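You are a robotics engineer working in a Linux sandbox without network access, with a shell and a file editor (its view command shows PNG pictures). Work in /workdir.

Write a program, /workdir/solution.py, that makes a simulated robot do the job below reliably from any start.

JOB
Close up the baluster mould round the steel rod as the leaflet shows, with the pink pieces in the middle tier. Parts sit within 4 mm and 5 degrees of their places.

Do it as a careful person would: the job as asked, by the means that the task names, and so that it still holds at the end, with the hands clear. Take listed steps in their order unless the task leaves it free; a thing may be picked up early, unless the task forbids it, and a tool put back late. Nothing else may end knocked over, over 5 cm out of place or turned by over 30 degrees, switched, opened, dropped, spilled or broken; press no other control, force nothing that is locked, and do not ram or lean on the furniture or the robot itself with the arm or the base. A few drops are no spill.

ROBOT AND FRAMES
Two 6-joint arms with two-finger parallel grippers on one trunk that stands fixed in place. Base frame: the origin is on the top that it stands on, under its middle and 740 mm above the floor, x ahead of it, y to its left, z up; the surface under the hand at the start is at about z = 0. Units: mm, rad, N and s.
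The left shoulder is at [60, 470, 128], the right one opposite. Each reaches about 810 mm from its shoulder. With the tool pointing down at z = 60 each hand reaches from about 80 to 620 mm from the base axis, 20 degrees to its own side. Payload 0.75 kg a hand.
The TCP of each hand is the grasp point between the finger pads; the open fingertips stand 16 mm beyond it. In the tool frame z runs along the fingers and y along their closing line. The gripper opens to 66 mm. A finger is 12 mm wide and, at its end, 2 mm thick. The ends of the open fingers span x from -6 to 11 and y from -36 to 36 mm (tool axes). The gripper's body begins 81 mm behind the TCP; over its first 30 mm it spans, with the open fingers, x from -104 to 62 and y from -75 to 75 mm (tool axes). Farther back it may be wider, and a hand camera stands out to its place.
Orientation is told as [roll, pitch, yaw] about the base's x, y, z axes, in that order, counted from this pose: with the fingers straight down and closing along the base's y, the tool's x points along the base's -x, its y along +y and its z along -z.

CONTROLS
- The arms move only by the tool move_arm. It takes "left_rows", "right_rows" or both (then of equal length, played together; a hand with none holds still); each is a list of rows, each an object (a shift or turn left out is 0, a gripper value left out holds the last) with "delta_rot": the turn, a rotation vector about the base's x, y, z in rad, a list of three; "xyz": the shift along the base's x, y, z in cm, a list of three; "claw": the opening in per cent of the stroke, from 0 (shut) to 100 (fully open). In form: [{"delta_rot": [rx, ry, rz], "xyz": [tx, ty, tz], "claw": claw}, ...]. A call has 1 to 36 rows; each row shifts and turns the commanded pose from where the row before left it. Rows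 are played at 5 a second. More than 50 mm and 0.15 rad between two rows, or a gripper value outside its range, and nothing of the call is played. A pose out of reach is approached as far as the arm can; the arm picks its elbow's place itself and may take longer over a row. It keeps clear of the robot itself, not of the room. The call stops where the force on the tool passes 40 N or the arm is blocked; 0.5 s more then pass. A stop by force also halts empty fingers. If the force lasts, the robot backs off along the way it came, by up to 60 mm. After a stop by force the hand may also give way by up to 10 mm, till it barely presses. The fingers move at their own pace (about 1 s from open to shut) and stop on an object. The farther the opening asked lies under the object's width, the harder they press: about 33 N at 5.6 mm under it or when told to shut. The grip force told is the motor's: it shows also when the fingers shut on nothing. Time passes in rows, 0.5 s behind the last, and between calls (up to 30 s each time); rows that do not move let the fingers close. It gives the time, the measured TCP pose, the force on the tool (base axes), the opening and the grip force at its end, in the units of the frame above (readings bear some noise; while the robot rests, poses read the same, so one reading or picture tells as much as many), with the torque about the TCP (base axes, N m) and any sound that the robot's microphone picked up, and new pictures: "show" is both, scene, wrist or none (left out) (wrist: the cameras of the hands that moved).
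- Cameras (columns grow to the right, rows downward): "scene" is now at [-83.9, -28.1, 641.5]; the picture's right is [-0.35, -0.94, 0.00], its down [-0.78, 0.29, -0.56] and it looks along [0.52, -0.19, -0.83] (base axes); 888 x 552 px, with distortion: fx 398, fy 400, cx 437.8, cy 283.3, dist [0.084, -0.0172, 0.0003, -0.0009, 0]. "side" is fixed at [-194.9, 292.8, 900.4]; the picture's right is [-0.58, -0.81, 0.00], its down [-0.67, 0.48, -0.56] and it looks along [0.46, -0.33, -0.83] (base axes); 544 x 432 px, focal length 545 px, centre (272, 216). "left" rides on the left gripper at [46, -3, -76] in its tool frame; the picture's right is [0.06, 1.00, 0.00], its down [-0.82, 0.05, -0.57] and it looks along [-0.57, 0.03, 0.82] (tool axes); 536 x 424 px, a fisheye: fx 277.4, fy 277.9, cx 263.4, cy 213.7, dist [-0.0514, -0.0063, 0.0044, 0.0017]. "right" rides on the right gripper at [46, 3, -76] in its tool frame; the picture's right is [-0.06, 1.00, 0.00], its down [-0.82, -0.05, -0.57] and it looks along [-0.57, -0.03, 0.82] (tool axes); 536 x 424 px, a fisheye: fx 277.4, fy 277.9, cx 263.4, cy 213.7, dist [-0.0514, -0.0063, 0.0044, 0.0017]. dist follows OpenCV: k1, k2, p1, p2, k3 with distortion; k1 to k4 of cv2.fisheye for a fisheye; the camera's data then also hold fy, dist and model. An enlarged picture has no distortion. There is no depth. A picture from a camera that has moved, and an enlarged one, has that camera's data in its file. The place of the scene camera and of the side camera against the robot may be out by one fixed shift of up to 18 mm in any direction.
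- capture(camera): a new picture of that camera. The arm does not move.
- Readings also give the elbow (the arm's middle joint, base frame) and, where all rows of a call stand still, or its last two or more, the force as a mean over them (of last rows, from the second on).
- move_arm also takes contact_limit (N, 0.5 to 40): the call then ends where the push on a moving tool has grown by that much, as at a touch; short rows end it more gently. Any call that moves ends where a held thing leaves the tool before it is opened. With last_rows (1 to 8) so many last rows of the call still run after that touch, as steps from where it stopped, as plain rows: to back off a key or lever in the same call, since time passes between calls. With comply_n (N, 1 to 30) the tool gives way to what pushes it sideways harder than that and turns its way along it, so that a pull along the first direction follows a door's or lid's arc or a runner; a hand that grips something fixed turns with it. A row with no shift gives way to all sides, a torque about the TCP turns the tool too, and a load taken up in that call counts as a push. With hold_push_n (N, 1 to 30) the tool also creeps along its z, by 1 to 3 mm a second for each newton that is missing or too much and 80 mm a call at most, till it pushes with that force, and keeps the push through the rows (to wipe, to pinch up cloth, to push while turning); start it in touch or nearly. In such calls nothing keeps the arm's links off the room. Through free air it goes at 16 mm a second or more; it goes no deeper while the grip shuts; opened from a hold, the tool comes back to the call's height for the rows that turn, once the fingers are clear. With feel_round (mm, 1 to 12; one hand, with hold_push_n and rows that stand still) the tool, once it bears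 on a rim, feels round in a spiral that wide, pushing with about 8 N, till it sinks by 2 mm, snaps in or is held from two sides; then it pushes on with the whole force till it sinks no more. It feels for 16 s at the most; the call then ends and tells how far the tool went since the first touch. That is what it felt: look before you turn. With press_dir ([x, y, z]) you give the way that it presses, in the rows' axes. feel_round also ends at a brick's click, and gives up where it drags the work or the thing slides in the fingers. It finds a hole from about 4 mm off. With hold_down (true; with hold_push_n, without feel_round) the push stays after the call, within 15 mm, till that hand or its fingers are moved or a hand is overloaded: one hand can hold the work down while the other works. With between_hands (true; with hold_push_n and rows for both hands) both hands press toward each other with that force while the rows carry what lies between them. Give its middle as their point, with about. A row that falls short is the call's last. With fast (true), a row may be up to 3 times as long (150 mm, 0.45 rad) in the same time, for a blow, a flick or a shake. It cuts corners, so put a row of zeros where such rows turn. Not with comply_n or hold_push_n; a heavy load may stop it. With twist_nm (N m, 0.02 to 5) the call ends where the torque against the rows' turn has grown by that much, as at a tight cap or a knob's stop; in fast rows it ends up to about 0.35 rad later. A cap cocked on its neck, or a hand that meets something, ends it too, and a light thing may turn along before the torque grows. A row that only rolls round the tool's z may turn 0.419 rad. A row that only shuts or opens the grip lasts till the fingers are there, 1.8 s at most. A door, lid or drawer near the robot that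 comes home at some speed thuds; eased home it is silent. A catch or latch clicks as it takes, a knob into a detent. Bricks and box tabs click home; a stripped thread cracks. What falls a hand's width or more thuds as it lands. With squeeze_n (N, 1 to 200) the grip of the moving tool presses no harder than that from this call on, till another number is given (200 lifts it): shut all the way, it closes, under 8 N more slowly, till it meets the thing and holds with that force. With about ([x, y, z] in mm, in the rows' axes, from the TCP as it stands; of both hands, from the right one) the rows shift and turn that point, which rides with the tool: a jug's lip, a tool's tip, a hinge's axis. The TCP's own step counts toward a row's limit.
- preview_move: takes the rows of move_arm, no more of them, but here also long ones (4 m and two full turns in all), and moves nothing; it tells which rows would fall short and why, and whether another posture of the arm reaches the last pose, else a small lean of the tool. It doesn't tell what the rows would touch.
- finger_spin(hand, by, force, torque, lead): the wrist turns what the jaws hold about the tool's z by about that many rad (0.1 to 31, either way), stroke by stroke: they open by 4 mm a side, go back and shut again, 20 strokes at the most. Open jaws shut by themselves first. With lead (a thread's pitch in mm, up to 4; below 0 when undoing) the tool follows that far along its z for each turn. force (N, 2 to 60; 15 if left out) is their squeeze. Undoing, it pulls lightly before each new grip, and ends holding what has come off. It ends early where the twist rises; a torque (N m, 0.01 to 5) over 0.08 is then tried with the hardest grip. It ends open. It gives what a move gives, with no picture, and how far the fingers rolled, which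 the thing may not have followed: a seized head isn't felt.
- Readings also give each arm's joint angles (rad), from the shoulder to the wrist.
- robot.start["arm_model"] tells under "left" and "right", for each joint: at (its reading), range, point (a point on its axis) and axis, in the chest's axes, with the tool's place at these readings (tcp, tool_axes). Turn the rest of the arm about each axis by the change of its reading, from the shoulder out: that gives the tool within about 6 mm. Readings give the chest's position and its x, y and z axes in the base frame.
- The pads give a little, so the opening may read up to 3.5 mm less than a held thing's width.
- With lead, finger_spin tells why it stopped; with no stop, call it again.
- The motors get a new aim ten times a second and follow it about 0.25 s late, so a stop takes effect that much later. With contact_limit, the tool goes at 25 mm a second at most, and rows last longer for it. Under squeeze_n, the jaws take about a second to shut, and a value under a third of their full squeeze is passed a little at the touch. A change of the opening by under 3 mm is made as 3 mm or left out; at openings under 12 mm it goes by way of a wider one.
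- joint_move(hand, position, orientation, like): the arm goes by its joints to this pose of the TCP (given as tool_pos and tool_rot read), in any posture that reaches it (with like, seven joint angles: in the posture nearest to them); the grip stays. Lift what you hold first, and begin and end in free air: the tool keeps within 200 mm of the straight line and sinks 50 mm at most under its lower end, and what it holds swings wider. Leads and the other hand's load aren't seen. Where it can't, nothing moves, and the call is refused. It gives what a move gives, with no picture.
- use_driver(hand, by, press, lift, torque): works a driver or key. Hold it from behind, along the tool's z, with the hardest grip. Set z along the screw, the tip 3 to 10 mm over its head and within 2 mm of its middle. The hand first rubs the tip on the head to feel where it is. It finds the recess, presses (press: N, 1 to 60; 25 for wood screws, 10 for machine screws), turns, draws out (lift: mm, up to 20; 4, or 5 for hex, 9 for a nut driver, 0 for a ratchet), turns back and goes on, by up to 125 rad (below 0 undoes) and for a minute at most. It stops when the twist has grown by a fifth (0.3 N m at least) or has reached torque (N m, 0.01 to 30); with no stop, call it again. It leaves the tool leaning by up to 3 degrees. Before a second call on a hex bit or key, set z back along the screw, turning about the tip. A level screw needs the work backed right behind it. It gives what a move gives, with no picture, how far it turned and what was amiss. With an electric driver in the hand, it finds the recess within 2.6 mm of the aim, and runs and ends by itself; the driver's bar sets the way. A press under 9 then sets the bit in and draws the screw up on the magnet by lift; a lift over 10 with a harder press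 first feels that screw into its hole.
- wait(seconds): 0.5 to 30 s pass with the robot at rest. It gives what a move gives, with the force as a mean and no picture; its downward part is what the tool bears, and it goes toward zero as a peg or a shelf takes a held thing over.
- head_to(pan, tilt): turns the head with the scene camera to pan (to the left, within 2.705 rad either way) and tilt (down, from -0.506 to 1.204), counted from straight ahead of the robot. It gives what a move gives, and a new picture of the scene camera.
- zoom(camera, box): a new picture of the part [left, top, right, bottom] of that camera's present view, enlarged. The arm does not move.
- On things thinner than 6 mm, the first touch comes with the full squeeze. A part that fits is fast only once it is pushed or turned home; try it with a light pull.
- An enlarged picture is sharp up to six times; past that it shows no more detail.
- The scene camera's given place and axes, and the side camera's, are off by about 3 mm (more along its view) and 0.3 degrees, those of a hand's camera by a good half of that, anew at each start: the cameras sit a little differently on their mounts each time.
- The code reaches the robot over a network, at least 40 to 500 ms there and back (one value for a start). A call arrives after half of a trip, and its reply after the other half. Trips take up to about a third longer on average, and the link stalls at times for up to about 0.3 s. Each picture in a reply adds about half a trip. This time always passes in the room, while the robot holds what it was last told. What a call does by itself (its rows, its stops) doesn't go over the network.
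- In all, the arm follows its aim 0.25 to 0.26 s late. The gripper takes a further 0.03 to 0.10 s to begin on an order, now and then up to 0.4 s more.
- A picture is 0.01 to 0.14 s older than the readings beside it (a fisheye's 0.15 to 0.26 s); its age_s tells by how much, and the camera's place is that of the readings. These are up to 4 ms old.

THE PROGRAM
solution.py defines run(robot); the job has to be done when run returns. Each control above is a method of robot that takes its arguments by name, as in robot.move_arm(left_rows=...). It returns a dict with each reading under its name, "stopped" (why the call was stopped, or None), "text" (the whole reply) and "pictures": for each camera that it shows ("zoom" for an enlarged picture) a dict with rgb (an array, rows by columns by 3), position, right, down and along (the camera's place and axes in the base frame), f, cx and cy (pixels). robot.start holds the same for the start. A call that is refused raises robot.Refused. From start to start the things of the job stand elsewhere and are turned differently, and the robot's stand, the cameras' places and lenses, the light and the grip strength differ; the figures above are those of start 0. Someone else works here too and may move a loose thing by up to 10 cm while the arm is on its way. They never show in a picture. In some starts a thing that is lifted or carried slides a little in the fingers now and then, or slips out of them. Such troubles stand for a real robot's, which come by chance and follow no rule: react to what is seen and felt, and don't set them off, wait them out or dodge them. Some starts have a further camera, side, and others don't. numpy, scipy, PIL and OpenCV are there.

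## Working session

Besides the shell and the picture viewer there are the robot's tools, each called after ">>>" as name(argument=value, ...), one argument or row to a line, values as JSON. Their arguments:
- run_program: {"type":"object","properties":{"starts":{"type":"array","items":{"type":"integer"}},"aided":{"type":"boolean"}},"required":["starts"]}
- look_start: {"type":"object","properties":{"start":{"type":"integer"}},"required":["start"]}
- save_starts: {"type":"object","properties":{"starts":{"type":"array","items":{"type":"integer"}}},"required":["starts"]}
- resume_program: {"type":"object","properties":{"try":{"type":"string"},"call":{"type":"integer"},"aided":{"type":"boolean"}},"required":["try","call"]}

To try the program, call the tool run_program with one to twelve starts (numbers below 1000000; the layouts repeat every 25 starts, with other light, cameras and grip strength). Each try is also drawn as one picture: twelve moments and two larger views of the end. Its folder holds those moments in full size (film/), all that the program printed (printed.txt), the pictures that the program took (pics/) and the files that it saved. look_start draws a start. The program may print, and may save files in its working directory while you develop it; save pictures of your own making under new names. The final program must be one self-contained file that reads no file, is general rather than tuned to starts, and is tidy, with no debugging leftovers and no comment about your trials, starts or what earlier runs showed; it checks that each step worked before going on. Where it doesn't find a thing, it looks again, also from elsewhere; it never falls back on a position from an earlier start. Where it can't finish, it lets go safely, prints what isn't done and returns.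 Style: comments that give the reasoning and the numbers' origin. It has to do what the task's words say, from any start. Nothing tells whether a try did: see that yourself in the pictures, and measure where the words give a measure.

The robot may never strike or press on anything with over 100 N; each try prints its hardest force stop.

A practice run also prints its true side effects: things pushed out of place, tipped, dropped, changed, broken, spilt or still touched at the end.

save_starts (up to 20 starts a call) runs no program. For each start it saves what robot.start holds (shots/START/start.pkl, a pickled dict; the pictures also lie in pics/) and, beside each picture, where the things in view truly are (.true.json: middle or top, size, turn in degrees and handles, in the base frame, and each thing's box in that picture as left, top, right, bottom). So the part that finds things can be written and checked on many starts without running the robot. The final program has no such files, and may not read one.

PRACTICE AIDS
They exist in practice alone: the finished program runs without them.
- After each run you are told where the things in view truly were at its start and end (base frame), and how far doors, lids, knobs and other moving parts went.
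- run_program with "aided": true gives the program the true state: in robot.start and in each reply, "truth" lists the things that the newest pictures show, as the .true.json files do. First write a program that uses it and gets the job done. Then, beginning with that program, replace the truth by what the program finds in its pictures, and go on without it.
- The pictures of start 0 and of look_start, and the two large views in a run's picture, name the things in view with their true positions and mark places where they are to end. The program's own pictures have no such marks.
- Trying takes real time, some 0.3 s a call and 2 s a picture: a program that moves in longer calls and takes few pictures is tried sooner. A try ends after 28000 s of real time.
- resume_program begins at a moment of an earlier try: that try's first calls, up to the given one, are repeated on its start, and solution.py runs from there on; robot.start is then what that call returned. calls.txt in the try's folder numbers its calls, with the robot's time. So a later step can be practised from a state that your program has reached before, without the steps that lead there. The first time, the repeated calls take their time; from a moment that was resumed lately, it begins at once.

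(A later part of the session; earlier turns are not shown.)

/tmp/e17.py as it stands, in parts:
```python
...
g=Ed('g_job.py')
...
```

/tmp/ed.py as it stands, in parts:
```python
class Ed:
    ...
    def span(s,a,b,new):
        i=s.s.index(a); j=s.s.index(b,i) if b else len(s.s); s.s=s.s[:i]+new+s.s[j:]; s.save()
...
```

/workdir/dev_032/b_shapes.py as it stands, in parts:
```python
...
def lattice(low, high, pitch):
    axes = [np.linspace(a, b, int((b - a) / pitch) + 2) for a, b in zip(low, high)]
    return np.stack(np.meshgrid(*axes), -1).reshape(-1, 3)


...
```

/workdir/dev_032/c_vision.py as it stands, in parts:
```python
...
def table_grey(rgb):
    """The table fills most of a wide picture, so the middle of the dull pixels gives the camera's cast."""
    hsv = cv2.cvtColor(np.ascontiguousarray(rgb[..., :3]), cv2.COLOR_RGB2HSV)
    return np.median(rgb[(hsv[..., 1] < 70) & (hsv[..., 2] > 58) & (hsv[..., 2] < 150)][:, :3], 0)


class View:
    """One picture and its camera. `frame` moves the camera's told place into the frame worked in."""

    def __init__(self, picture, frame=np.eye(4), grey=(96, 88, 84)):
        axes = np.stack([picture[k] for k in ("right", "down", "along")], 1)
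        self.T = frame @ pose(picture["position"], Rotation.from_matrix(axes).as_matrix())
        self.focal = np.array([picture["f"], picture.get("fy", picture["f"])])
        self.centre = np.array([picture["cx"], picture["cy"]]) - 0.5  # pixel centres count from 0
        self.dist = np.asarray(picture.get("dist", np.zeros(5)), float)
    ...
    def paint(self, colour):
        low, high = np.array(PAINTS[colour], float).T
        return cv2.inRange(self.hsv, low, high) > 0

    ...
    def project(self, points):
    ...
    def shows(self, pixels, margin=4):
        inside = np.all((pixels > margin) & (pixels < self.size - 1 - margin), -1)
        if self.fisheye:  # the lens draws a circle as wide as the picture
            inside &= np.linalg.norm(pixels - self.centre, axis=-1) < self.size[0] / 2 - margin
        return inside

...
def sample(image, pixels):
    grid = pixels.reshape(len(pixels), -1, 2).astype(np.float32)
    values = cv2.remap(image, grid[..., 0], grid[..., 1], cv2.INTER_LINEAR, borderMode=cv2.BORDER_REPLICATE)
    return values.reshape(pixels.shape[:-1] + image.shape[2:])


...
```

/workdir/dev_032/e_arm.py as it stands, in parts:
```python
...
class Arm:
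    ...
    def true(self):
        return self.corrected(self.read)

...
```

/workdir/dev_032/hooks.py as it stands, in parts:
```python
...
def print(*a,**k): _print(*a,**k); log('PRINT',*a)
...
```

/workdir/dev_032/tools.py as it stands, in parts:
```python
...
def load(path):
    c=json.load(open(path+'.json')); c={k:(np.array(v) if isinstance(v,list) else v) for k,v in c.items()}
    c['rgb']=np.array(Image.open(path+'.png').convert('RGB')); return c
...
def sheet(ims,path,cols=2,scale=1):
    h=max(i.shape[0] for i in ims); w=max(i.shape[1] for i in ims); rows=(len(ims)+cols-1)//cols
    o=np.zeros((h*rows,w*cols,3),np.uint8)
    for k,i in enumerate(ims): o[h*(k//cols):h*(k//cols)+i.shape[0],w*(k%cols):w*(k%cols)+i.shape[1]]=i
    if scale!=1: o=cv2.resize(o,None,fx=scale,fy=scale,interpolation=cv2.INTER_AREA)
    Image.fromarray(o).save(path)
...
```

View /workdir/v/t.jpg

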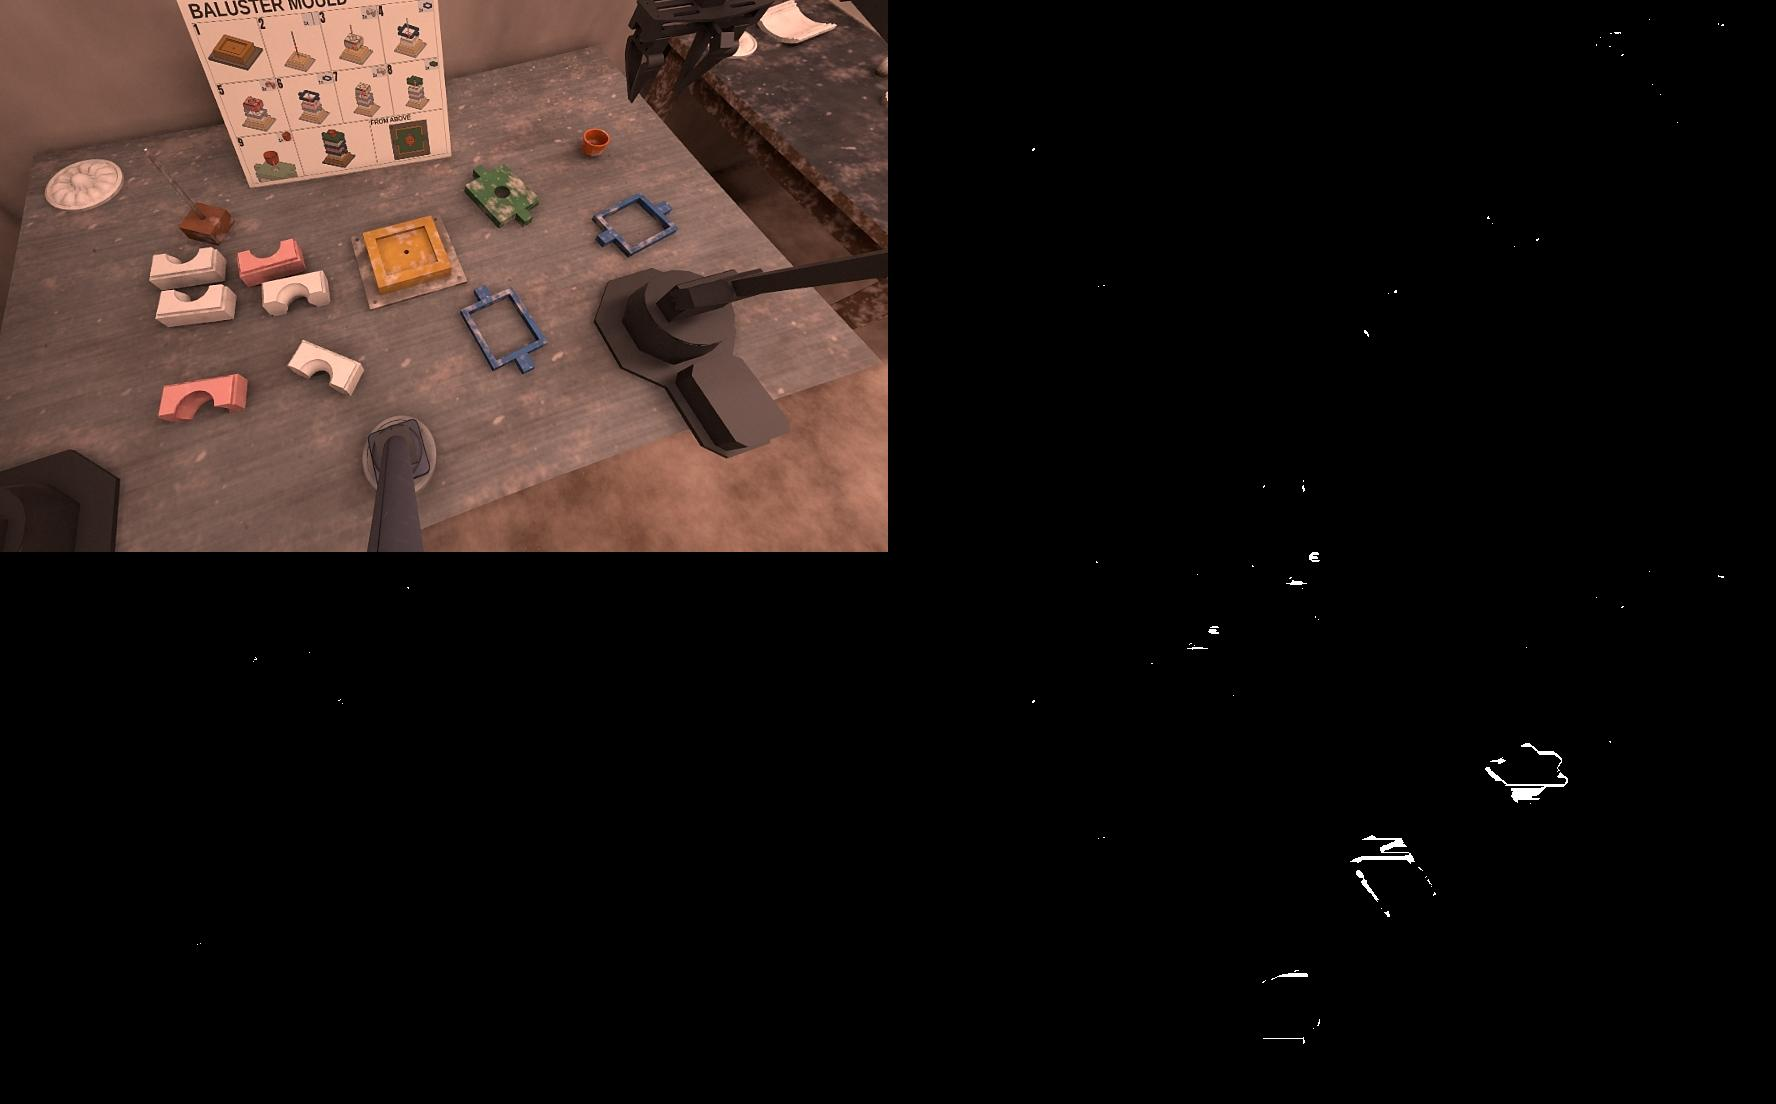

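>>> save_starts(
  starts=[13,14,15,16,17,18,19,20,21,22,23,24,100,101,102,103,104,105,106,107],
)

```text
shots/13: start.pkl, pics/000_scene.true.json, pics/000_right.true.json, pics/000_left.true.json, pics/000_side.true.json
shots/14: start.pkl, pics/000_scene.true.json, pics/000_right.true.json, pics/000_left.true.json, pics/000_side.true.json
shots/15: start.pkl, pics/000_scene.true.json, pics/000_right.true.json, pics/000_left.true.json, pics/000_side.true.json
shots/16: start.pkl, pics/000_scene.true.json, pics/000_right.true.json, pics/000_left.true.json, pics/000_side.true.json
shots/17: start.pkl, pics/000_scene.true.json, pics/000_right.true.json, pics/000_left.true.json, pics/000_side.true.json
shots/18: start.pkl, pics/000_scene.true.json, pics/000_right.true.json, pics/000_left.true.json, pics/000_side.true.json
shots/19: start.pkl, pics/000_scene.true.json, pics/000_right.true.json, pics/000_left.true.json, pics/000_side.true.json
shots/20: start.pkl, pics/000_scene.true.json, pics/000_right.true.json, pics/000_left.true.json, pics/000_side.true.json
shots/21: start.pkl, pics/000_scene.true.json, pics/000_right.true.json, pics/000_left.true.json, pics/000_side.true.json
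shots/22: start.pkl, pics/000_scene.true.json, pics/000_right.true.json, pics/000_left.true.json, pics/000_side.true.json
shots/23: start.pkl, pics/000_scene.true.json, pics/000_right.true.json, pics/000_left.true.json, pics/000_side.true.json
shots/24: start.pkl, pics/000_scene.true.json, pics/000_right.true.json, pics/000_left.true.json, pics/000_side.true.json
shots/100: start.pkl, pics/000_scene.true.json, pics/000_right.true.json, pics/000_left.true.json, pics/000_side.true.json
shots/101: start.pkl, pics/000_scene.true.json, pics/000_right.true.json, pics/000_left.true.json, pics/000_side.true.json
shots/102: start.pkl, pics/000_scene.true.json, pics/000_right.true.json, pics/000_left.true.json, pics/000_side.true.json
shots/103: start.pkl, pics/000_scene.true.json, pics/000_right.true.json, pics/000_left.true.json, pics/000_side.true.json
shots/104: start.pkl, pics/000_scene.true.json, pics/000_right.true.json, pics/000_left.true.json, pics/000_side.true.json
shots/105: start.pkl, pics/000_scene.true.json, pics/000_right.true.json, pics/000_left.true.json, pics/000_side.true.json
shots/106: start.pkl, pics/000_scene.true.json, pics/000_right.true.json, pics/000_left.true.json, pics/000_side.true.json
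shots/107: start.pkl, pics/000_scene.true.json, pics/000_right.true.json, pics/000_left.true.json, pics/000_side.true.json
```

>>> save_starts(
  starts=[108,109,110,111,112,113,114,115,116,117,118,119,120,121,122,123,124,125,126,127],
)

```text
shots/108: start.pkl, pics/000_scene.true.json, pics/000_right.true.json, pics/000_left.true.json, pics/000_side.true.json
shots/109: start.pkl, pics/000_scene.true.json, pics/000_right.true.json, pics/000_left.true.json, pics/000_side.true.json
shots/110: start.pkl, pics/000_scene.true.json, pics/000_right.true.json, pics/000_left.true.json, pics/000_side.true.json
shots/111: start.pkl, pics/000_scene.true.json, pics/000_right.true.json, pics/000_left.true.json, pics/000_side.true.json
shots/112: start.pkl, pics/000_scene.true.json, pics/000_right.true.json, pics/000_left.true.json, pics/000_side.true.json
shots/113: start.pkl, pics/000_scene.true.json, pics/000_right.true.json, pics/000_left.true.json, pics/000_side.true.json
shots/114: start.pkl, pics/000_scene.true.json, pics/000_right.true.json, pics/000_left.true.json, pics/000_side.true.json
shots/115: start.pkl, pics/000_scene.true.json, pics/000_right.true.json, pics/000_left.true.json, pics/000_side.true.json
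shots/116: start.pkl, pics/000_scene.true.json, pics/000_right.true.json, pics/000_left.true.json, pics/000_side.true.json
shots/117: start.pkl, pics/000_scene.true.json, pics/000_right.true.json, pics/000_left.true.json, pics/000_side.true.json
shots/118: start.pkl, pics/000_scene.true.json, pics/000_right.true.json, pics/000_left.true.json, pics/000_side.true.json
shots/119: start.pkl, pics/000_scene.true.json, pics/000_right.true.json, pics/000_left.true.json, pics/000_side.true.json
shots/120: start.pkl, pics/000_scene.true.json, pics/000_right.true.json, pics/000_left.true.json, pics/000_side.true.json
shots/121: start.pkl, pics/000_scene.true.json, pics/000_right.true.json, pics/000_left.true.json, pics/000_side.true.json
shots/122: start.pkl, pics/000_scene.true.json, pics/000_right.true.json, pics/000_left.true.json, pics/000_side.true.json
shots/123: start.pkl, pics/000_scene.true.json, pics/000_right.true.json, pics/000_left.true.json, pics/000_side.true.json
shots/124: start.pkl, pics/000_scene.true.json, pics/000_right.true.json, pics/000_left.true.json, pics/000_side.true.json
shots/125: start.pkl, pics/000_scene.true.json, pics/000_right.true.json, pics/000_left.true.json, pics/000_side.true.json
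shots/126: start.pkl, pics/000_scene.true.json, pics/000_right.true.json, pics/000_left.true.json, pics/000_side.true.json
shots/127: start.pkl, pics/000_scene.true.json, pics/000_right.true.json, pics/000_left.true.json, pics/000_side.true.json
```

>>> save_starts(
  starts=[128,129,130,131,132,133,134,135,136,137,138,139,140,141,142,143,144,145,146,147],
)

```text
shots/128: start.pkl, pics/000_scene.true.json, pics/000_right.true.json, pics/000_left.true.json, pics/000_side.true.json
shots/129: start.pkl, pics/000_scene.true.json, pics/000_right.true.json, pics/000_left.true.json, pics/000_side.true.json
shots/130: start.pkl, pics/000_scene.true.json, pics/000_right.true.json, pics/000_left.true.json, pics/000_side.true.json
shots/131: start.pkl, pics/000_scene.true.json, pics/000_right.true.json, pics/000_left.true.json, pics/000_side.true.json
shots/132: start.pkl, pics/000_scene.true.json, pics/000_right.true.json, pics/000_left.true.json, pics/000_side.true.json
shots/133: start.pkl, pics/000_scene.true.json, pics/000_right.true.json, pics/000_left.true.json, pics/000_side.true.json
shots/134: start.pkl, pics/000_scene.true.json, pics/000_right.true.json, pics/000_left.true.json, pics/000_side.true.json
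shots/135: start.pkl, pics/000_scene.true.json, pics/000_right.true.json, pics/000_left.true.json, pics/000_side.true.json
shots/136: start.pkl, pics/000_scene.true.json, pics/000_right.true.json, pics/000_left.true.json, pics/000_side.true.json
shots/137: start.pkl, pics/000_scene.true.json, pics/000_right.true.json, pics/000_left.true.json, pics/000_side.true.json
shots/138: start.pkl, pics/000_scene.true.json, pics/000_right.true.json, pics/000_left.true.json, pics/000_side.true.json
shots/139: start.pkl, pics/000_scene.true.json, pics/000_right.true.json, pics/000_left.true.json, pics/000_side.true.json
shots/140: start.pkl, pics/000_scene.true.json, pics/000_right.true.json, pics/000_left.true.json, pics/000_side.true.json
shots/141: start.pkl, pics/000_scene.true.json, pics/000_right.true.json, pics/000_left.true.json, pics/000_side.true.json
shots/142: start.pkl, pics/000_scene.true.json, pics/000_right.true.json, pics/000_left.true.json, pics/000_side.true.json
shots/143: start.pkl, pics/000_scene.true.json, pics/000_right.true.json, pics/000_left.true.json, pics/000_side.true.json
shots/144: start.pkl, pics/000_scene.true.json, pics/000_right.true.json, pics/000_left.true.json, pics/000_side.true.json
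shots/145: start.pkl, pics/000_scene.true.json, pics/000_right.true.json, pics/000_left.true.json, pics/000_side.true.json
shots/146: start.pkl, pics/000_scene.true.json, pics/000_right.true.json, pics/000_left.true.json, pics/000_side.true.json
shots/147: start.pkl, pics/000_scene.true.json, pics/000_right.true.json, pics/000_left.true.json, pics/000_side.true.json
```

>>> save_starts(
  starts=[148,149,150,151,152,153,154,155,156,157,158,159,160,161,162,163,164,165,166,167],
)

```text
shots/148: start.pkl, pics/000_scene.true.json, pics/000_right.true.json, pics/000_left.true.json, pics/000_side.true.json
shots/149: start.pkl, pics/000_scene.true.json, pics/000_right.true.json, pics/000_left.true.json, pics/000_side.true.json
shots/150: start.pkl, pics/000_scene.true.json, pics/000_right.true.json, pics/000_left.true.json, pics/000_side.true.json
shots/151: start.pkl, pics/000_scene.true.json, pics/000_right.true.json, pics/000_left.true.json, pics/000_side.true.json
shots/152: start.pkl, pics/000_scene.true.json, pics/000_right.true.json, pics/000_left.true.json, pics/000_side.true.json
shots/153: start.pkl, pics/000_scene.true.json, pics/000_right.true.json, pics/000_left.true.json, pics/000_side.true.json
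shots/154: start.pkl, pics/000_scene.true.json, pics/000_right.true.json, pics/000_left.true.json, pics/000_side.true.json
shots/155: start.pkl, pics/000_scene.true.json, pics/000_right.true.json, pics/000_left.true.json, pics/000_side.true.json
shots/156: start.pkl, pics/000_scene.true.json, pics/000_right.true.json, pics/000_left.true.json, pics/000_side.true.json
shots/157: start.pkl, pics/000_scene.true.json, pics/000_right.true.json, pics/000_left.true.json, pics/000_side.true.json
shots/158: start.pkl, pics/000_scene.true.json, pics/000_right.true.json, pics/000_left.true.json, pics/000_side.true.json
shots/159: start.pkl, pics/000_scene.true.json, pics/000_right.true.json, pics/000_left.true.json, pics/000_side.true.json
shots/160: start.pkl, pics/000_scene.true.json, pics/000_right.true.json, pics/000_left.true.json, pics/000_side.true.json
shots/161: start.pkl, pics/000_scene.true.json, pics/000_right.true.json, pics/000_left.true.json, pics/000_side.true.json
shots/162: start.pkl, pics/000_scene.true.json, pics/000_right.true.json, pics/000_left.true.json, pics/000_side.true.json
shots/163: start.pkl, pics/000_scene.true.json, pics/000_right.true.json, pics/000_left.true.json, pics/000_side.true.json
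shots/164: start.pkl, pics/000_scene.true.json, pics/000_right.true.json, pics/000_left.true.json, pics/000_side.true.json
shots/165: start.pkl, pics/000_scene.true.json, pics/000_right.true.json, pics/000_left.true.json, pics/000_side.true.json
shots/166: start.pkl, pics/000_scene.true.json, pics/000_right.true.json, pics/000_left.true.json, pics/000_side.true.json
shots/167: start.pkl, pics/000_scene.true.json, pics/000_right.true.json, pics/000_left.true.json, pics/000_side.true.json
```

>>> save_starts(
  starts=[168,169,170,171,172,173,174,175,176,177,178,179,180,181,182,183,184,185,186,187],
)

```text
shots/168: start.pkl, pics/000_scene.true.json, pics/000_right.true.json, pics/000_left.true.json, pics/000_side.true.json
shots/169: start.pkl, pics/000_scene.true.json, pics/000_right.true.json, pics/000_left.true.json, pics/000_side.true.json
shots/170: start.pkl, pics/000_scene.true.json, pics/000_right.true.json, pics/000_left.true.json, pics/000_side.true.json
shots/171: start.pkl, pics/000_scene.true.json, pics/000_right.true.json, pics/000_left.true.json, pics/000_side.true.json
shots/172: start.pkl, pics/000_scene.true.json, pics/000_right.true.json, pics/000_left.true.json, pics/000_side.true.json
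shots/173: start.pkl, pics/000_scene.true.json, pics/000_right.true.json, pics/000_left.true.json, pics/000_side.true.json
shots/174: start.pkl, pics/000_scene.true.json, pics/000_right.true.json, pics/000_left.true.json, pics/000_side.true.json
shots/175: start.pkl, pics/000_scene.true.json, pics/000_right.true.json, pics/000_left.true.json, pics/000_side.true.json
shots/176: start.pkl, pics/000_scene.true.json, pics/000_right.true.json, pics/000_left.true.json, pics/000_side.true.json
shots/177: start.pkl, pics/000_scene.true.json, pics/000_right.true.json, pics/000_left.true.json, pics/000_side.true.json
shots/178: start.pkl, pics/000_scene.true.json, pics/000_right.true.json, pics/000_left.true.json, pics/000_side.true.json
shots/179: start.pkl, pics/000_scene.true.json, pics/000_right.true.json, pics/000_left.true.json, pics/000_side.true.json
shots/180: start.pkl, pics/000_scene.true.json, pics/000_right.true.json, pics/000_left.true.json, pics/000_side.true.json
shots/181: start.pkl, pics/000_scene.true.json, pics/000_right.true.json, pics/000_left.true.json, pics/000_side.true.json
shots/182: start.pkl, pics/000_scene.true.json, pics/000_right.true.json, pics/000_left.true.json, pics/000_side.true.json
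shots/183: start.pkl, pics/000_scene.true.json, pics/000_right.true.json, pics/000_left.true.json, pics/000_side.true.json
shots/184: start.pkl, pics/000_scene.true.json, pics/000_right.true.json, pics/000_left.true.json, pics/000_side.true.json
shots/185: start.pkl, pics/000_scene.true.json, pics/000_right.true.json, pics/000_left.true.json, pics/000_side.true.json
shots/186: start.pkl, pics/000_scene.true.json, pics/000_right.true.json, pics/000_left.true.json, pics/000_side.true.json
shots/187: start.pkl, pics/000_scene.true.json, pics/000_right.true.json, pics/000_left.true.json, pics/000_side.true.json
```

```bash
cd /workdir; diff -rq dev dev_032; grep -n "grey" dev/[a-z]_*.py | grep -v "^dev/c_vision.py:[0-9]*:#"; cat > dev/grey.txt <<'E'
exec(open('/workdir/dev/tools.py').read())
import pickle,os
NS=sorted(int(n) for n in os.listdir('/workdir/shots'))
def start(n): return pickle.load(open(f'/workdir/shots/{n}/start.pkl','rb'))
def things(n,cam='scene'): return json.load(open(f'/workdir/shots/{n}/pics/000_{cam}.true.json'))['things']
def old_grey(rgb):
    hsv = cv2.cvtColor(np.ascontiguousarray(rgb[..., :3]), cv2.COLOR_RGB2HSV)
    return np.median(rgb[(hsv[..., 1] < 70) & (hsv[..., 2] > 58) & (hsv[..., 2] < 150)][:, :3], 0)
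E
cat > /tmp/g.py <<'E'
exec(open('/workdir/dev/grey.txt').read())
def new_grey(pic):
    v=View(pic); px=v.project(lattice((100,-400,0),(520,400,0),8)); px=px[v.shows(px)]
    if v.fisheye: px=px[px[:,1]<0.42*v.size[1]]
    c=sample(v.smooth,px); return np.median(c,0),len(c)
out={}
for cam in('scene','left','right'):
    rows=[]
    for n in NS:
        p=start(n)['pictures'][cam]; o=old_grey(p['rgb']); g,k=new_grey(p)
        r=o/g; rows.append((n,k,*g,g[0]/g[1],g[2]/g[1],r.mean(),r.max()/r.min()-1))
    A=np.array(rows); out[cam]=A
    print(cam,'cols: count R G B R/G B/G old/new chromaerr'); print(np.percentile(A[:,1:],[0,5,50,95,100],axis=0))
    print(' worst',[(int(a[0]),round(a[-1],2),round(a[-2],2)) for a in A[np.argsort(-A[:,-1])[:10]].tolist()])
pickle.dump(out,open('/tmp/greys.pkl','wb'))
A=out['scene']; pick=[]
for col in(3,5,6): pick+=[int(A[np.argmin(A[:,col]),0]),int(A[np.argmax(A[:,col]),0])]
print(pick); sheet([start(n)['pictures']['scene']['rgb'] for n in pick],'v/t.jpg',3,0.7)
E
python3 /tmp/g.py
```

```text
dev/c_vision.py:16:def table_grey(rgb):
dev/c_vision.py:25:    def __init__(self, picture, frame=np.eye(4), grey=(96, 88, 84)):
dev/c_vision.py:35:        self.hsv = cv2.cvtColor(self.smooth / np.float32(grey), cv2.COLOR_RGB2HSV)
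dev/c_vision.py:158:        # Grain and the table's streaks give steps of up to about 6 grey levels.
dev/c_vision.py:281:    if colour == "steel":  # as grey as the table, the rod shows only as a streak of gleam and shade, 4 pixels wide
dev/c_vision.py:337:        self.grey = table_grey(self.picture["rgb"])
dev/c_vision.py:341:        return View(self.picture, self.frame, self.grey)
dev/c_vision.py:373:        return View(reply["pictures"]["zoom"], self.frame, self.grey)
dev/e_arm.py:62:        self.grey = table_grey(robot.start["pictures"][side]["rgb"])
dev/e_arm.py:230:        return View(picture, self.true @ inv(self.read), self.grey)
dev/g_job.py:86:    """The support that bears a part out. Grey on grey, the rod may show only one of its two sides."""
scene cols: count R G B R/G B/G old/new chromaerr
[[10922.      75.67    69.32    63.48     0.93     0.83     0.77     0.  ]
 [11012.      82.97    75.59    69.25     1.02     0.89     0.96     0.01]
 [11016.      94.17    87.01    82.94     1.09     0.95     1.02     0.02]
 [11016.     110.8    102.08    98.05     1.16     1.01     1.07     0.05]
 [11016.     120.41   113.43   109.24     1.34     1.05     1.11     0.29]]
 worst [(21, 0.29, 0.77), (23, 0.08, 0.99), (116, 0.07, 0.95), (186, 0.06, 1.01), (141, 0.06, 0.95), (142, 0.06, 1.02), (123, 0.05, 1.04), (147, 0.05, 1.02), (163, 0.05, 1.08), (157, 0.05, 1.03)]
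left cols: count R G B R/G B/G old/new chromaerr
[[2520.     62.04   60.01   54.04    0.84    0.86    0.85    0.  ]
 [3593.6    73.46   70.39   61.56    1.03    0.87    0.89    0.02]
 [4872.     91.32   83.86   77.69    1.08    0.92    0.97    0.05]
 [6002.4   113.63  101.32   97.19    1.15    0.99    1.03    0.08]
 [6316.    127.32  116.93  105.68    1.19    1.05    1.12    0.1 ]]
 worst [(108, 0.1, 0.91), (112, 0.1, 1.05), (143, 0.09, 0.96), (8, 0.08, 0.87), (157, 0.08, 0.96), (187, 0.08, 0.97), (107, 0.08, 0.96), (118, 0.08, 0.96), (138, 0.07, 0.96), (132, 0.07, 0.93)]
right cols: count R G B R/G B/G old/new chromaerr
[[1868.     66.27   59.39   52.41    1.      0.81    0.89    0.01]
 [1902.8    84.85   76.71   69.5     1.02    0.87    0.97    0.03]
 [4810.     96.67   89.91   82.15    1.08    0.93    1.03    0.06]
 [5759.2   114.71  103.34   99.28    1.14    0.99    1.09    0.1 ]
 [6320.    128.82  119.6   115.12    1.19    1.04    1.14    0.12]]
 worst [(167, 0.12, 1.06), (22, 0.11, 1.07), (147, 0.11, 1.05), (172, 0.11, 1.03), (21, 0.1, 1.08), (17, 0.1, 1.1), (149, 0.1, 1.06), (138, 0.09, 1.03), (143, 0.09, 1.0), (24, 0.09, 1.06)]
[0, 8, 142, 21, 155, 142]
```

View /workdir/v/t.jpg

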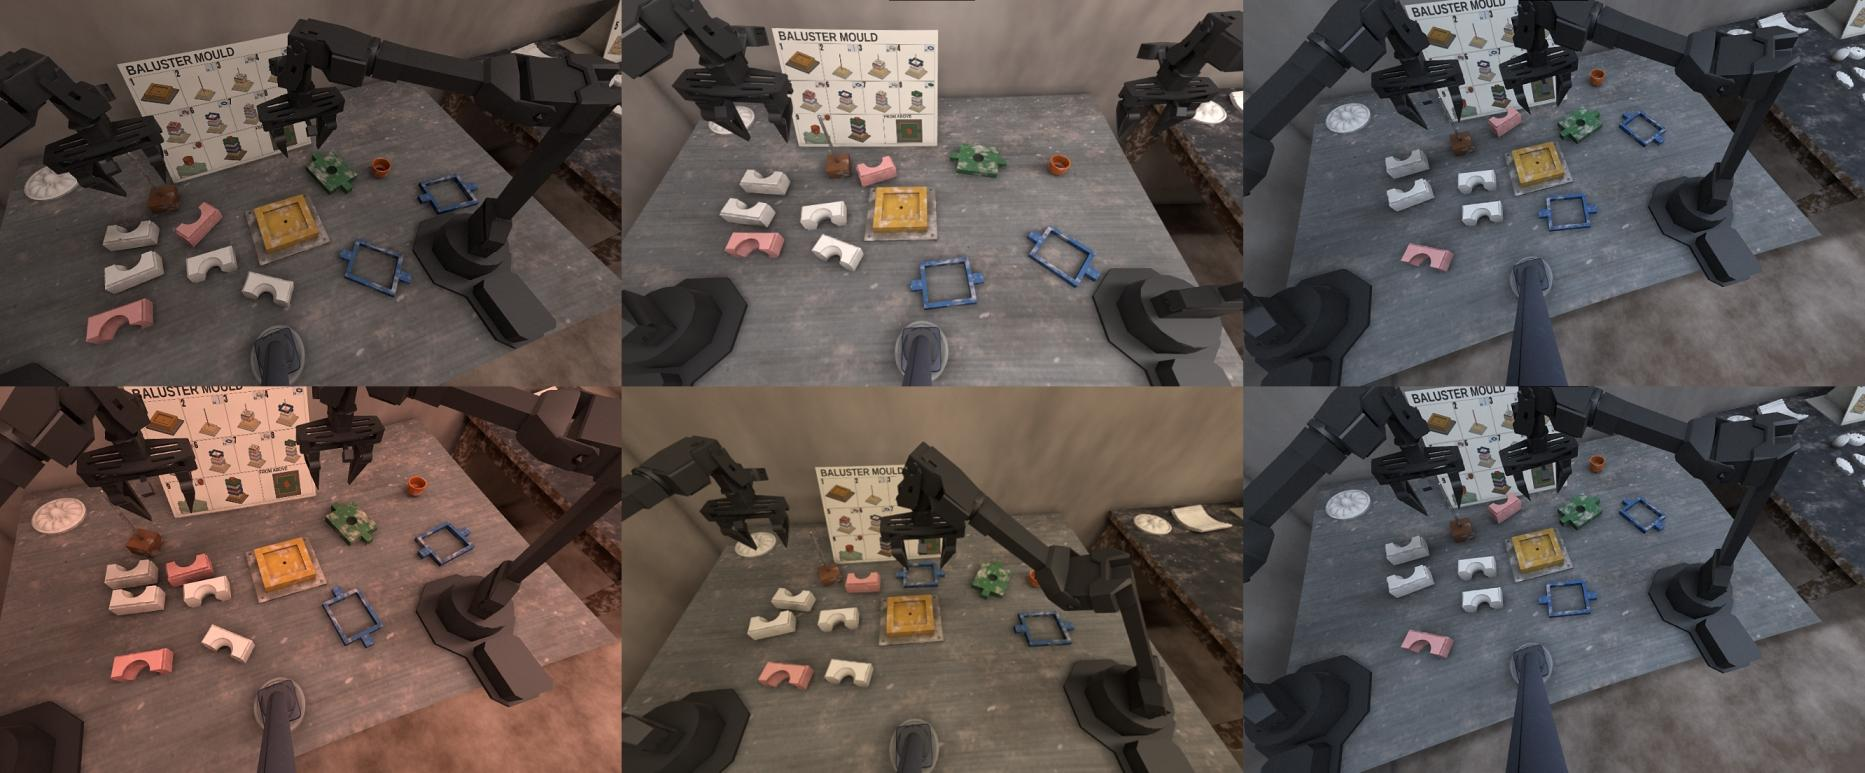

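```bash
cd /workdir; python3 - <<'E'
exec(open('/workdir/dev/ed.txt').read())
c=Ed('c_vision.py')
c.span('def table_grey(rgb):','class View:','''def table_grey(picture):
    """The camera's cast: the middle colour where the grey table lies, without the black arms in front of it."""
    view = View(picture)
    pixels = view.project(lattice((100, -400, 0), (520, 400, 0), 8))
    colours = sample(view.smooth, pixels[view.shows(pixels)])
    brightness = colours.sum(1)
    return np.median(colours[brightness > 0.6 * np.percentile(brightness, 70)], 0)


''')
c.rep('table_grey(self.picture["rgb"])','table_grey(self.picture)')
Ed('e_arm.py').rep('table_grey(robot.start["pictures"][side]["rgb"])','table_grey(robot.start["pictures"][side])')
E
cat > /tmp/g.py <<'E'
exec(open('/workdir/dev/grey.txt').read())
C={'white':'white','pink':'pink','blue':'blue','green':'green','pouring':'orange','rod':'brown','leaflet':'paper'}
print(things(0)[0])
for cam in('scene','left','right'):
    res={}; sc=[]
    for n in NS:
        p=start(n)['pictures'][cam]; go,gn=old_grey(p['rgb']),table_grey(p); vs=[View(p,grey=g) for g in(go,gn)]; sc.append(go/gn)
        for t in things(n,cam):
            col=C.get(t['name'].split()[0])
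            if not col: continue
            l,u,r,b=np.clip(np.round(t['box']).astype(int),0,None)
            if (r-l)*(b-u)<300: continue
            f=[v.paint(col)[u:b,l:r].mean() for v in vs]
            if max(f)>0.1: res.setdefault(col,[]).append((n,*f))
    print(cam,'old/new',np.percentile(sc,[0,50,100],axis=0).tolist().__repr__()[:0],np.median(sc,0))
    for col,A in res.items():
        A=np.array(A); r=A[:,2]/np.maximum(A[:,1],0.01)
        print(f'  {col:7}{len(A):4} old',np.percentile(A[:,1],[1,10,50]),'new',np.percentile(A[:,2],[1,10,50]),'new/old',np.percentile(r,[0,2,10,50,90,98]),'worst',A[np.argsort(r)[:3],0].astype(int))
E
python3 /tmp/g.py
```

```text
{'name': 'steel rod', 'centre': [453.0, 178.0, 101.0], 'size': [8.0, 8.0, 190.0], 'yaw': -101.0, 'tilt': 0, 'foot_top_z': [6.0, 196.0], 'box': [180, 217, 233, 282]}Traceback (most recent call last):
  File "/tmp/g.py", line 11, in <module>
    l,u,r,b=np.clip(np.round(t['box']).astype(int),0,None)
                             ~^^^^^^^
KeyError: 'box'
```

```bash
cd /workdir; sed -i "s/if not col: continue/if not col or 'box' not in t: continue/" /tmp/g.py; python3 /tmp/g.py
```

```text
{'name': 'steel rod', 'centre': [453.0, 178.0, 101.0], 'size': [8.0, 8.0, 190.0], 'yaw': -101.0, 'tilt': 0, 'foot_top_z': [6.0, 196.0], 'box': [180, 217, 233, 282]}
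scene old/new  [1.01 1.   1.01]
  white   452 old [0.22 0.3  0.48] new [0.24 0.32 0.49] new/old [0.77 0.91 0.95 1.01 1.07 1.2 ] worst [ 20 132 183]
  blue    226 old [0.28 0.29 0.35] new [0.28 0.3  0.34] new/old [0.82 0.88 0.91 0.99 1.06 1.11] worst [ 23 157 116]
  pink    226 old [0.41 0.46 0.58] new [0.43 0.47 0.59] new/old [0.97 0.98 1.   1.01 1.04 1.06] worst [124 132 124]
  green   113 old [0.43 0.47 0.53] new [0.42 0.45 0.5 ] new/old [0.85 0.89 0.91 0.95 0.99 1.02] worst [ 23 178   9]
  orange  106 old [0.33 0.42 0.47] new [0.31 0.43 0.48] new/old [0.85 0.95 0.97 1.   1.05 1.09] worst [ 21 179 100]
  brown   113 old [0.28 0.41 0.52] new [0.3  0.41 0.53] new/old [0.94 0.94 0.96 1.01 1.07 1.1 ] worst [147 100 124]
  paper   105 old [0.28 0.33 0.4 ] new [0.3  0.34 0.4 ] new/old [0.92 0.97 0.98 1.   1.03 1.05] worst [ 20 183   8]
left old/new  [0.94 0.93 0.97]
  white   358 old [0.14 0.33 0.46] new [0.13 0.28 0.44] new/old [0.44 0.75 0.85 0.97 1.   1.04] worst [169 149 169]
  pink    150 old [0.15 0.27 0.52] new [0.14 0.27 0.5 ] new/old [0.6  0.85 0.93 0.98 1.   1.01] worst [108 108   3]
  green   100 old [0.17 0.26 0.36] new [0.16 0.24 0.34] new/old [0.81 0.86 0.89 0.94 0.98 0.99] worst [145 158 118]
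  brown   113 old [0.39 0.49 0.58] new [0.37 0.46 0.56] new/old [0.89 0.9  0.93 0.96 0.99 0.99] worst [141 118 108]
  paper   103 old [0.16 0.28 0.41] new [0.16 0.27 0.39] new/old [0.88 0.91 0.93 0.97 1.   1.03] worst [110  20 155]
  blue     40 old [0.1  0.1  0.13] new [0.11 0.11 0.14] new/old [0.96 0.98 1.01 1.04 1.09 1.13] worst [145 184 184]
  orange   14 old [0.13 0.13 0.34] new [0.12 0.13 0.33] new/old [0.95 0.95 0.97 0.98 0.99 1.  ] worst [150 175 124]
right old/new  [1.   1.   1.04]
  white   314 old [0.1  0.13 0.23] new [0.1  0.15 0.23] new/old [0.82 0.93 0.96 1.01 1.11 1.35] worst [172 133 129]
  pink    108 old [0.11 0.18 0.44] new [0.11 0.17 0.43] new/old [0.73 0.87 0.94 0.99 1.   1.01] worst [167  22 163]
  blue    127 old [0.1  0.12 0.18] new [0.11 0.14 0.2 ] new/old [0.97 1.01 1.04 1.08 1.14 1.21] worst [  4 179 155]
  green   109 old [0.16 0.25 0.39] new [0.16 0.25 0.37] new/old [0.9  0.91 0.94 0.97 1.   1.05] worst [166  16 116]
  orange   75 old [0.14 0.2  0.35] new [0.12 0.21 0.33] new/old [0.82 0.87 0.91 0.96 1.02 1.06] worst [ 24 102  17]
  brown    58 old [0.12 0.17 0.29] new [0.09 0.15 0.27] new/old [0.7  0.71 0.8  0.93 0.97 0.98] worst [131 149 173]
  paper   100 old [0.36 0.42 0.48] new [0.38 0.43 0.48] new/old [0.96 0.99 0.99 1.01 1.03 1.08] worst [133 168 129]/tmp/g.py:13: RuntimeWarning: Mean of empty slice.
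  f=[v.paint(col)[u:b,l:r].mean() for v in vs]
numpy/_core/_methods.py:144: RuntimeWarning: invalid value encountered in scalar divide
  ret = ret.dtype.type(ret / rcount)
```

```bash
cd /workdir && ls && cat build.sh && wc -l dev/*.py && diff -r dev dev_032 | head -120
```

```text
build.sh
dev
dev_011
dev_014
dev_018
dev_026
dev_028
dev_032
dev_old
mont.sh
pics
runs
shots
solution.py
start0
v
#!/bin/sh
# build.sh [extra dev files]: with no arguments, the clean program
cd /workdir; cat dev/[a-z]_*.py "$@" > solution.py; python3 -c "import ast;ast.parse(open('solution.py').read())"; wc -l solution.py
    90 dev/a_base.py
   227 dev/b_shapes.py
   378 dev/c_vision.py
    62 dev/d_kin.py
   235 dev/e_arm.py
   276 dev/f_plan.py
   734 dev/g_job.py
    13 dev/geo.py
   148 dev/hooks.py
    15 dev/layouts.py
    27 dev/m1.py
    13 dev/m2.py
    35 dev/m3.py
    18 dev/m4.py
    20 dev/m5.py
    10 dev/m6.py
    20 dev/m7.py
    23 dev/m8.py
    71 dev/m9.py
    18 dev/p1.py
     3 dev/sig.py
    41 dev/t1.py
    27 dev/t2.py
    21 dev/t3.py
     9 dev/t4.py
    16 dev/t5.py
    14 dev/t6.py
    23 dev/tools.py
    41 dev/x1.py
    56 dev/x2.py
    36 dev/x3.py
    12 dev/x4.py
  2732 total
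diff -r dev/c_vision.py dev_032/c_vision.py
16,22c16,19
< def table_grey(picture):
<     """The camera's cast: the middle colour where the grey table lies, without the black arms in front of it."""
<     view = View(picture)
<     pixels = view.project(lattice((100, -400, 0), (520, 400, 0), 8))
<     colours = sample(view.smooth, pixels[view.shows(pixels)])
<     brightness = colours.sum(1)
<     return np.median(colours[brightness > 0.6 * np.percentile(brightness, 70)], 0)
---
> def table_grey(rgb):
>     """The table fills most of a wide picture, so the middle of the dull pixels gives the camera's cast."""
>     hsv = cv2.cvtColor(np.ascontiguousarray(rgb[..., :3]), cv2.COLOR_RGB2HSV)
>     return np.median(rgb[(hsv[..., 1] < 70) & (hsv[..., 2] > 58) & (hsv[..., 2] < 150)][:, :3], 0)
340c337
<         self.grey = table_grey(self.picture)
---
>         self.grey = table_grey(self.picture["rgb"])
diff -r dev/e_arm.py dev_032/e_arm.py
62c62
<         self.grey = table_grey(robot.start["pictures"][side])
---
>         self.grey = table_grey(robot.start["pictures"][side]["rgb"])
Only in dev: grey.txt
```

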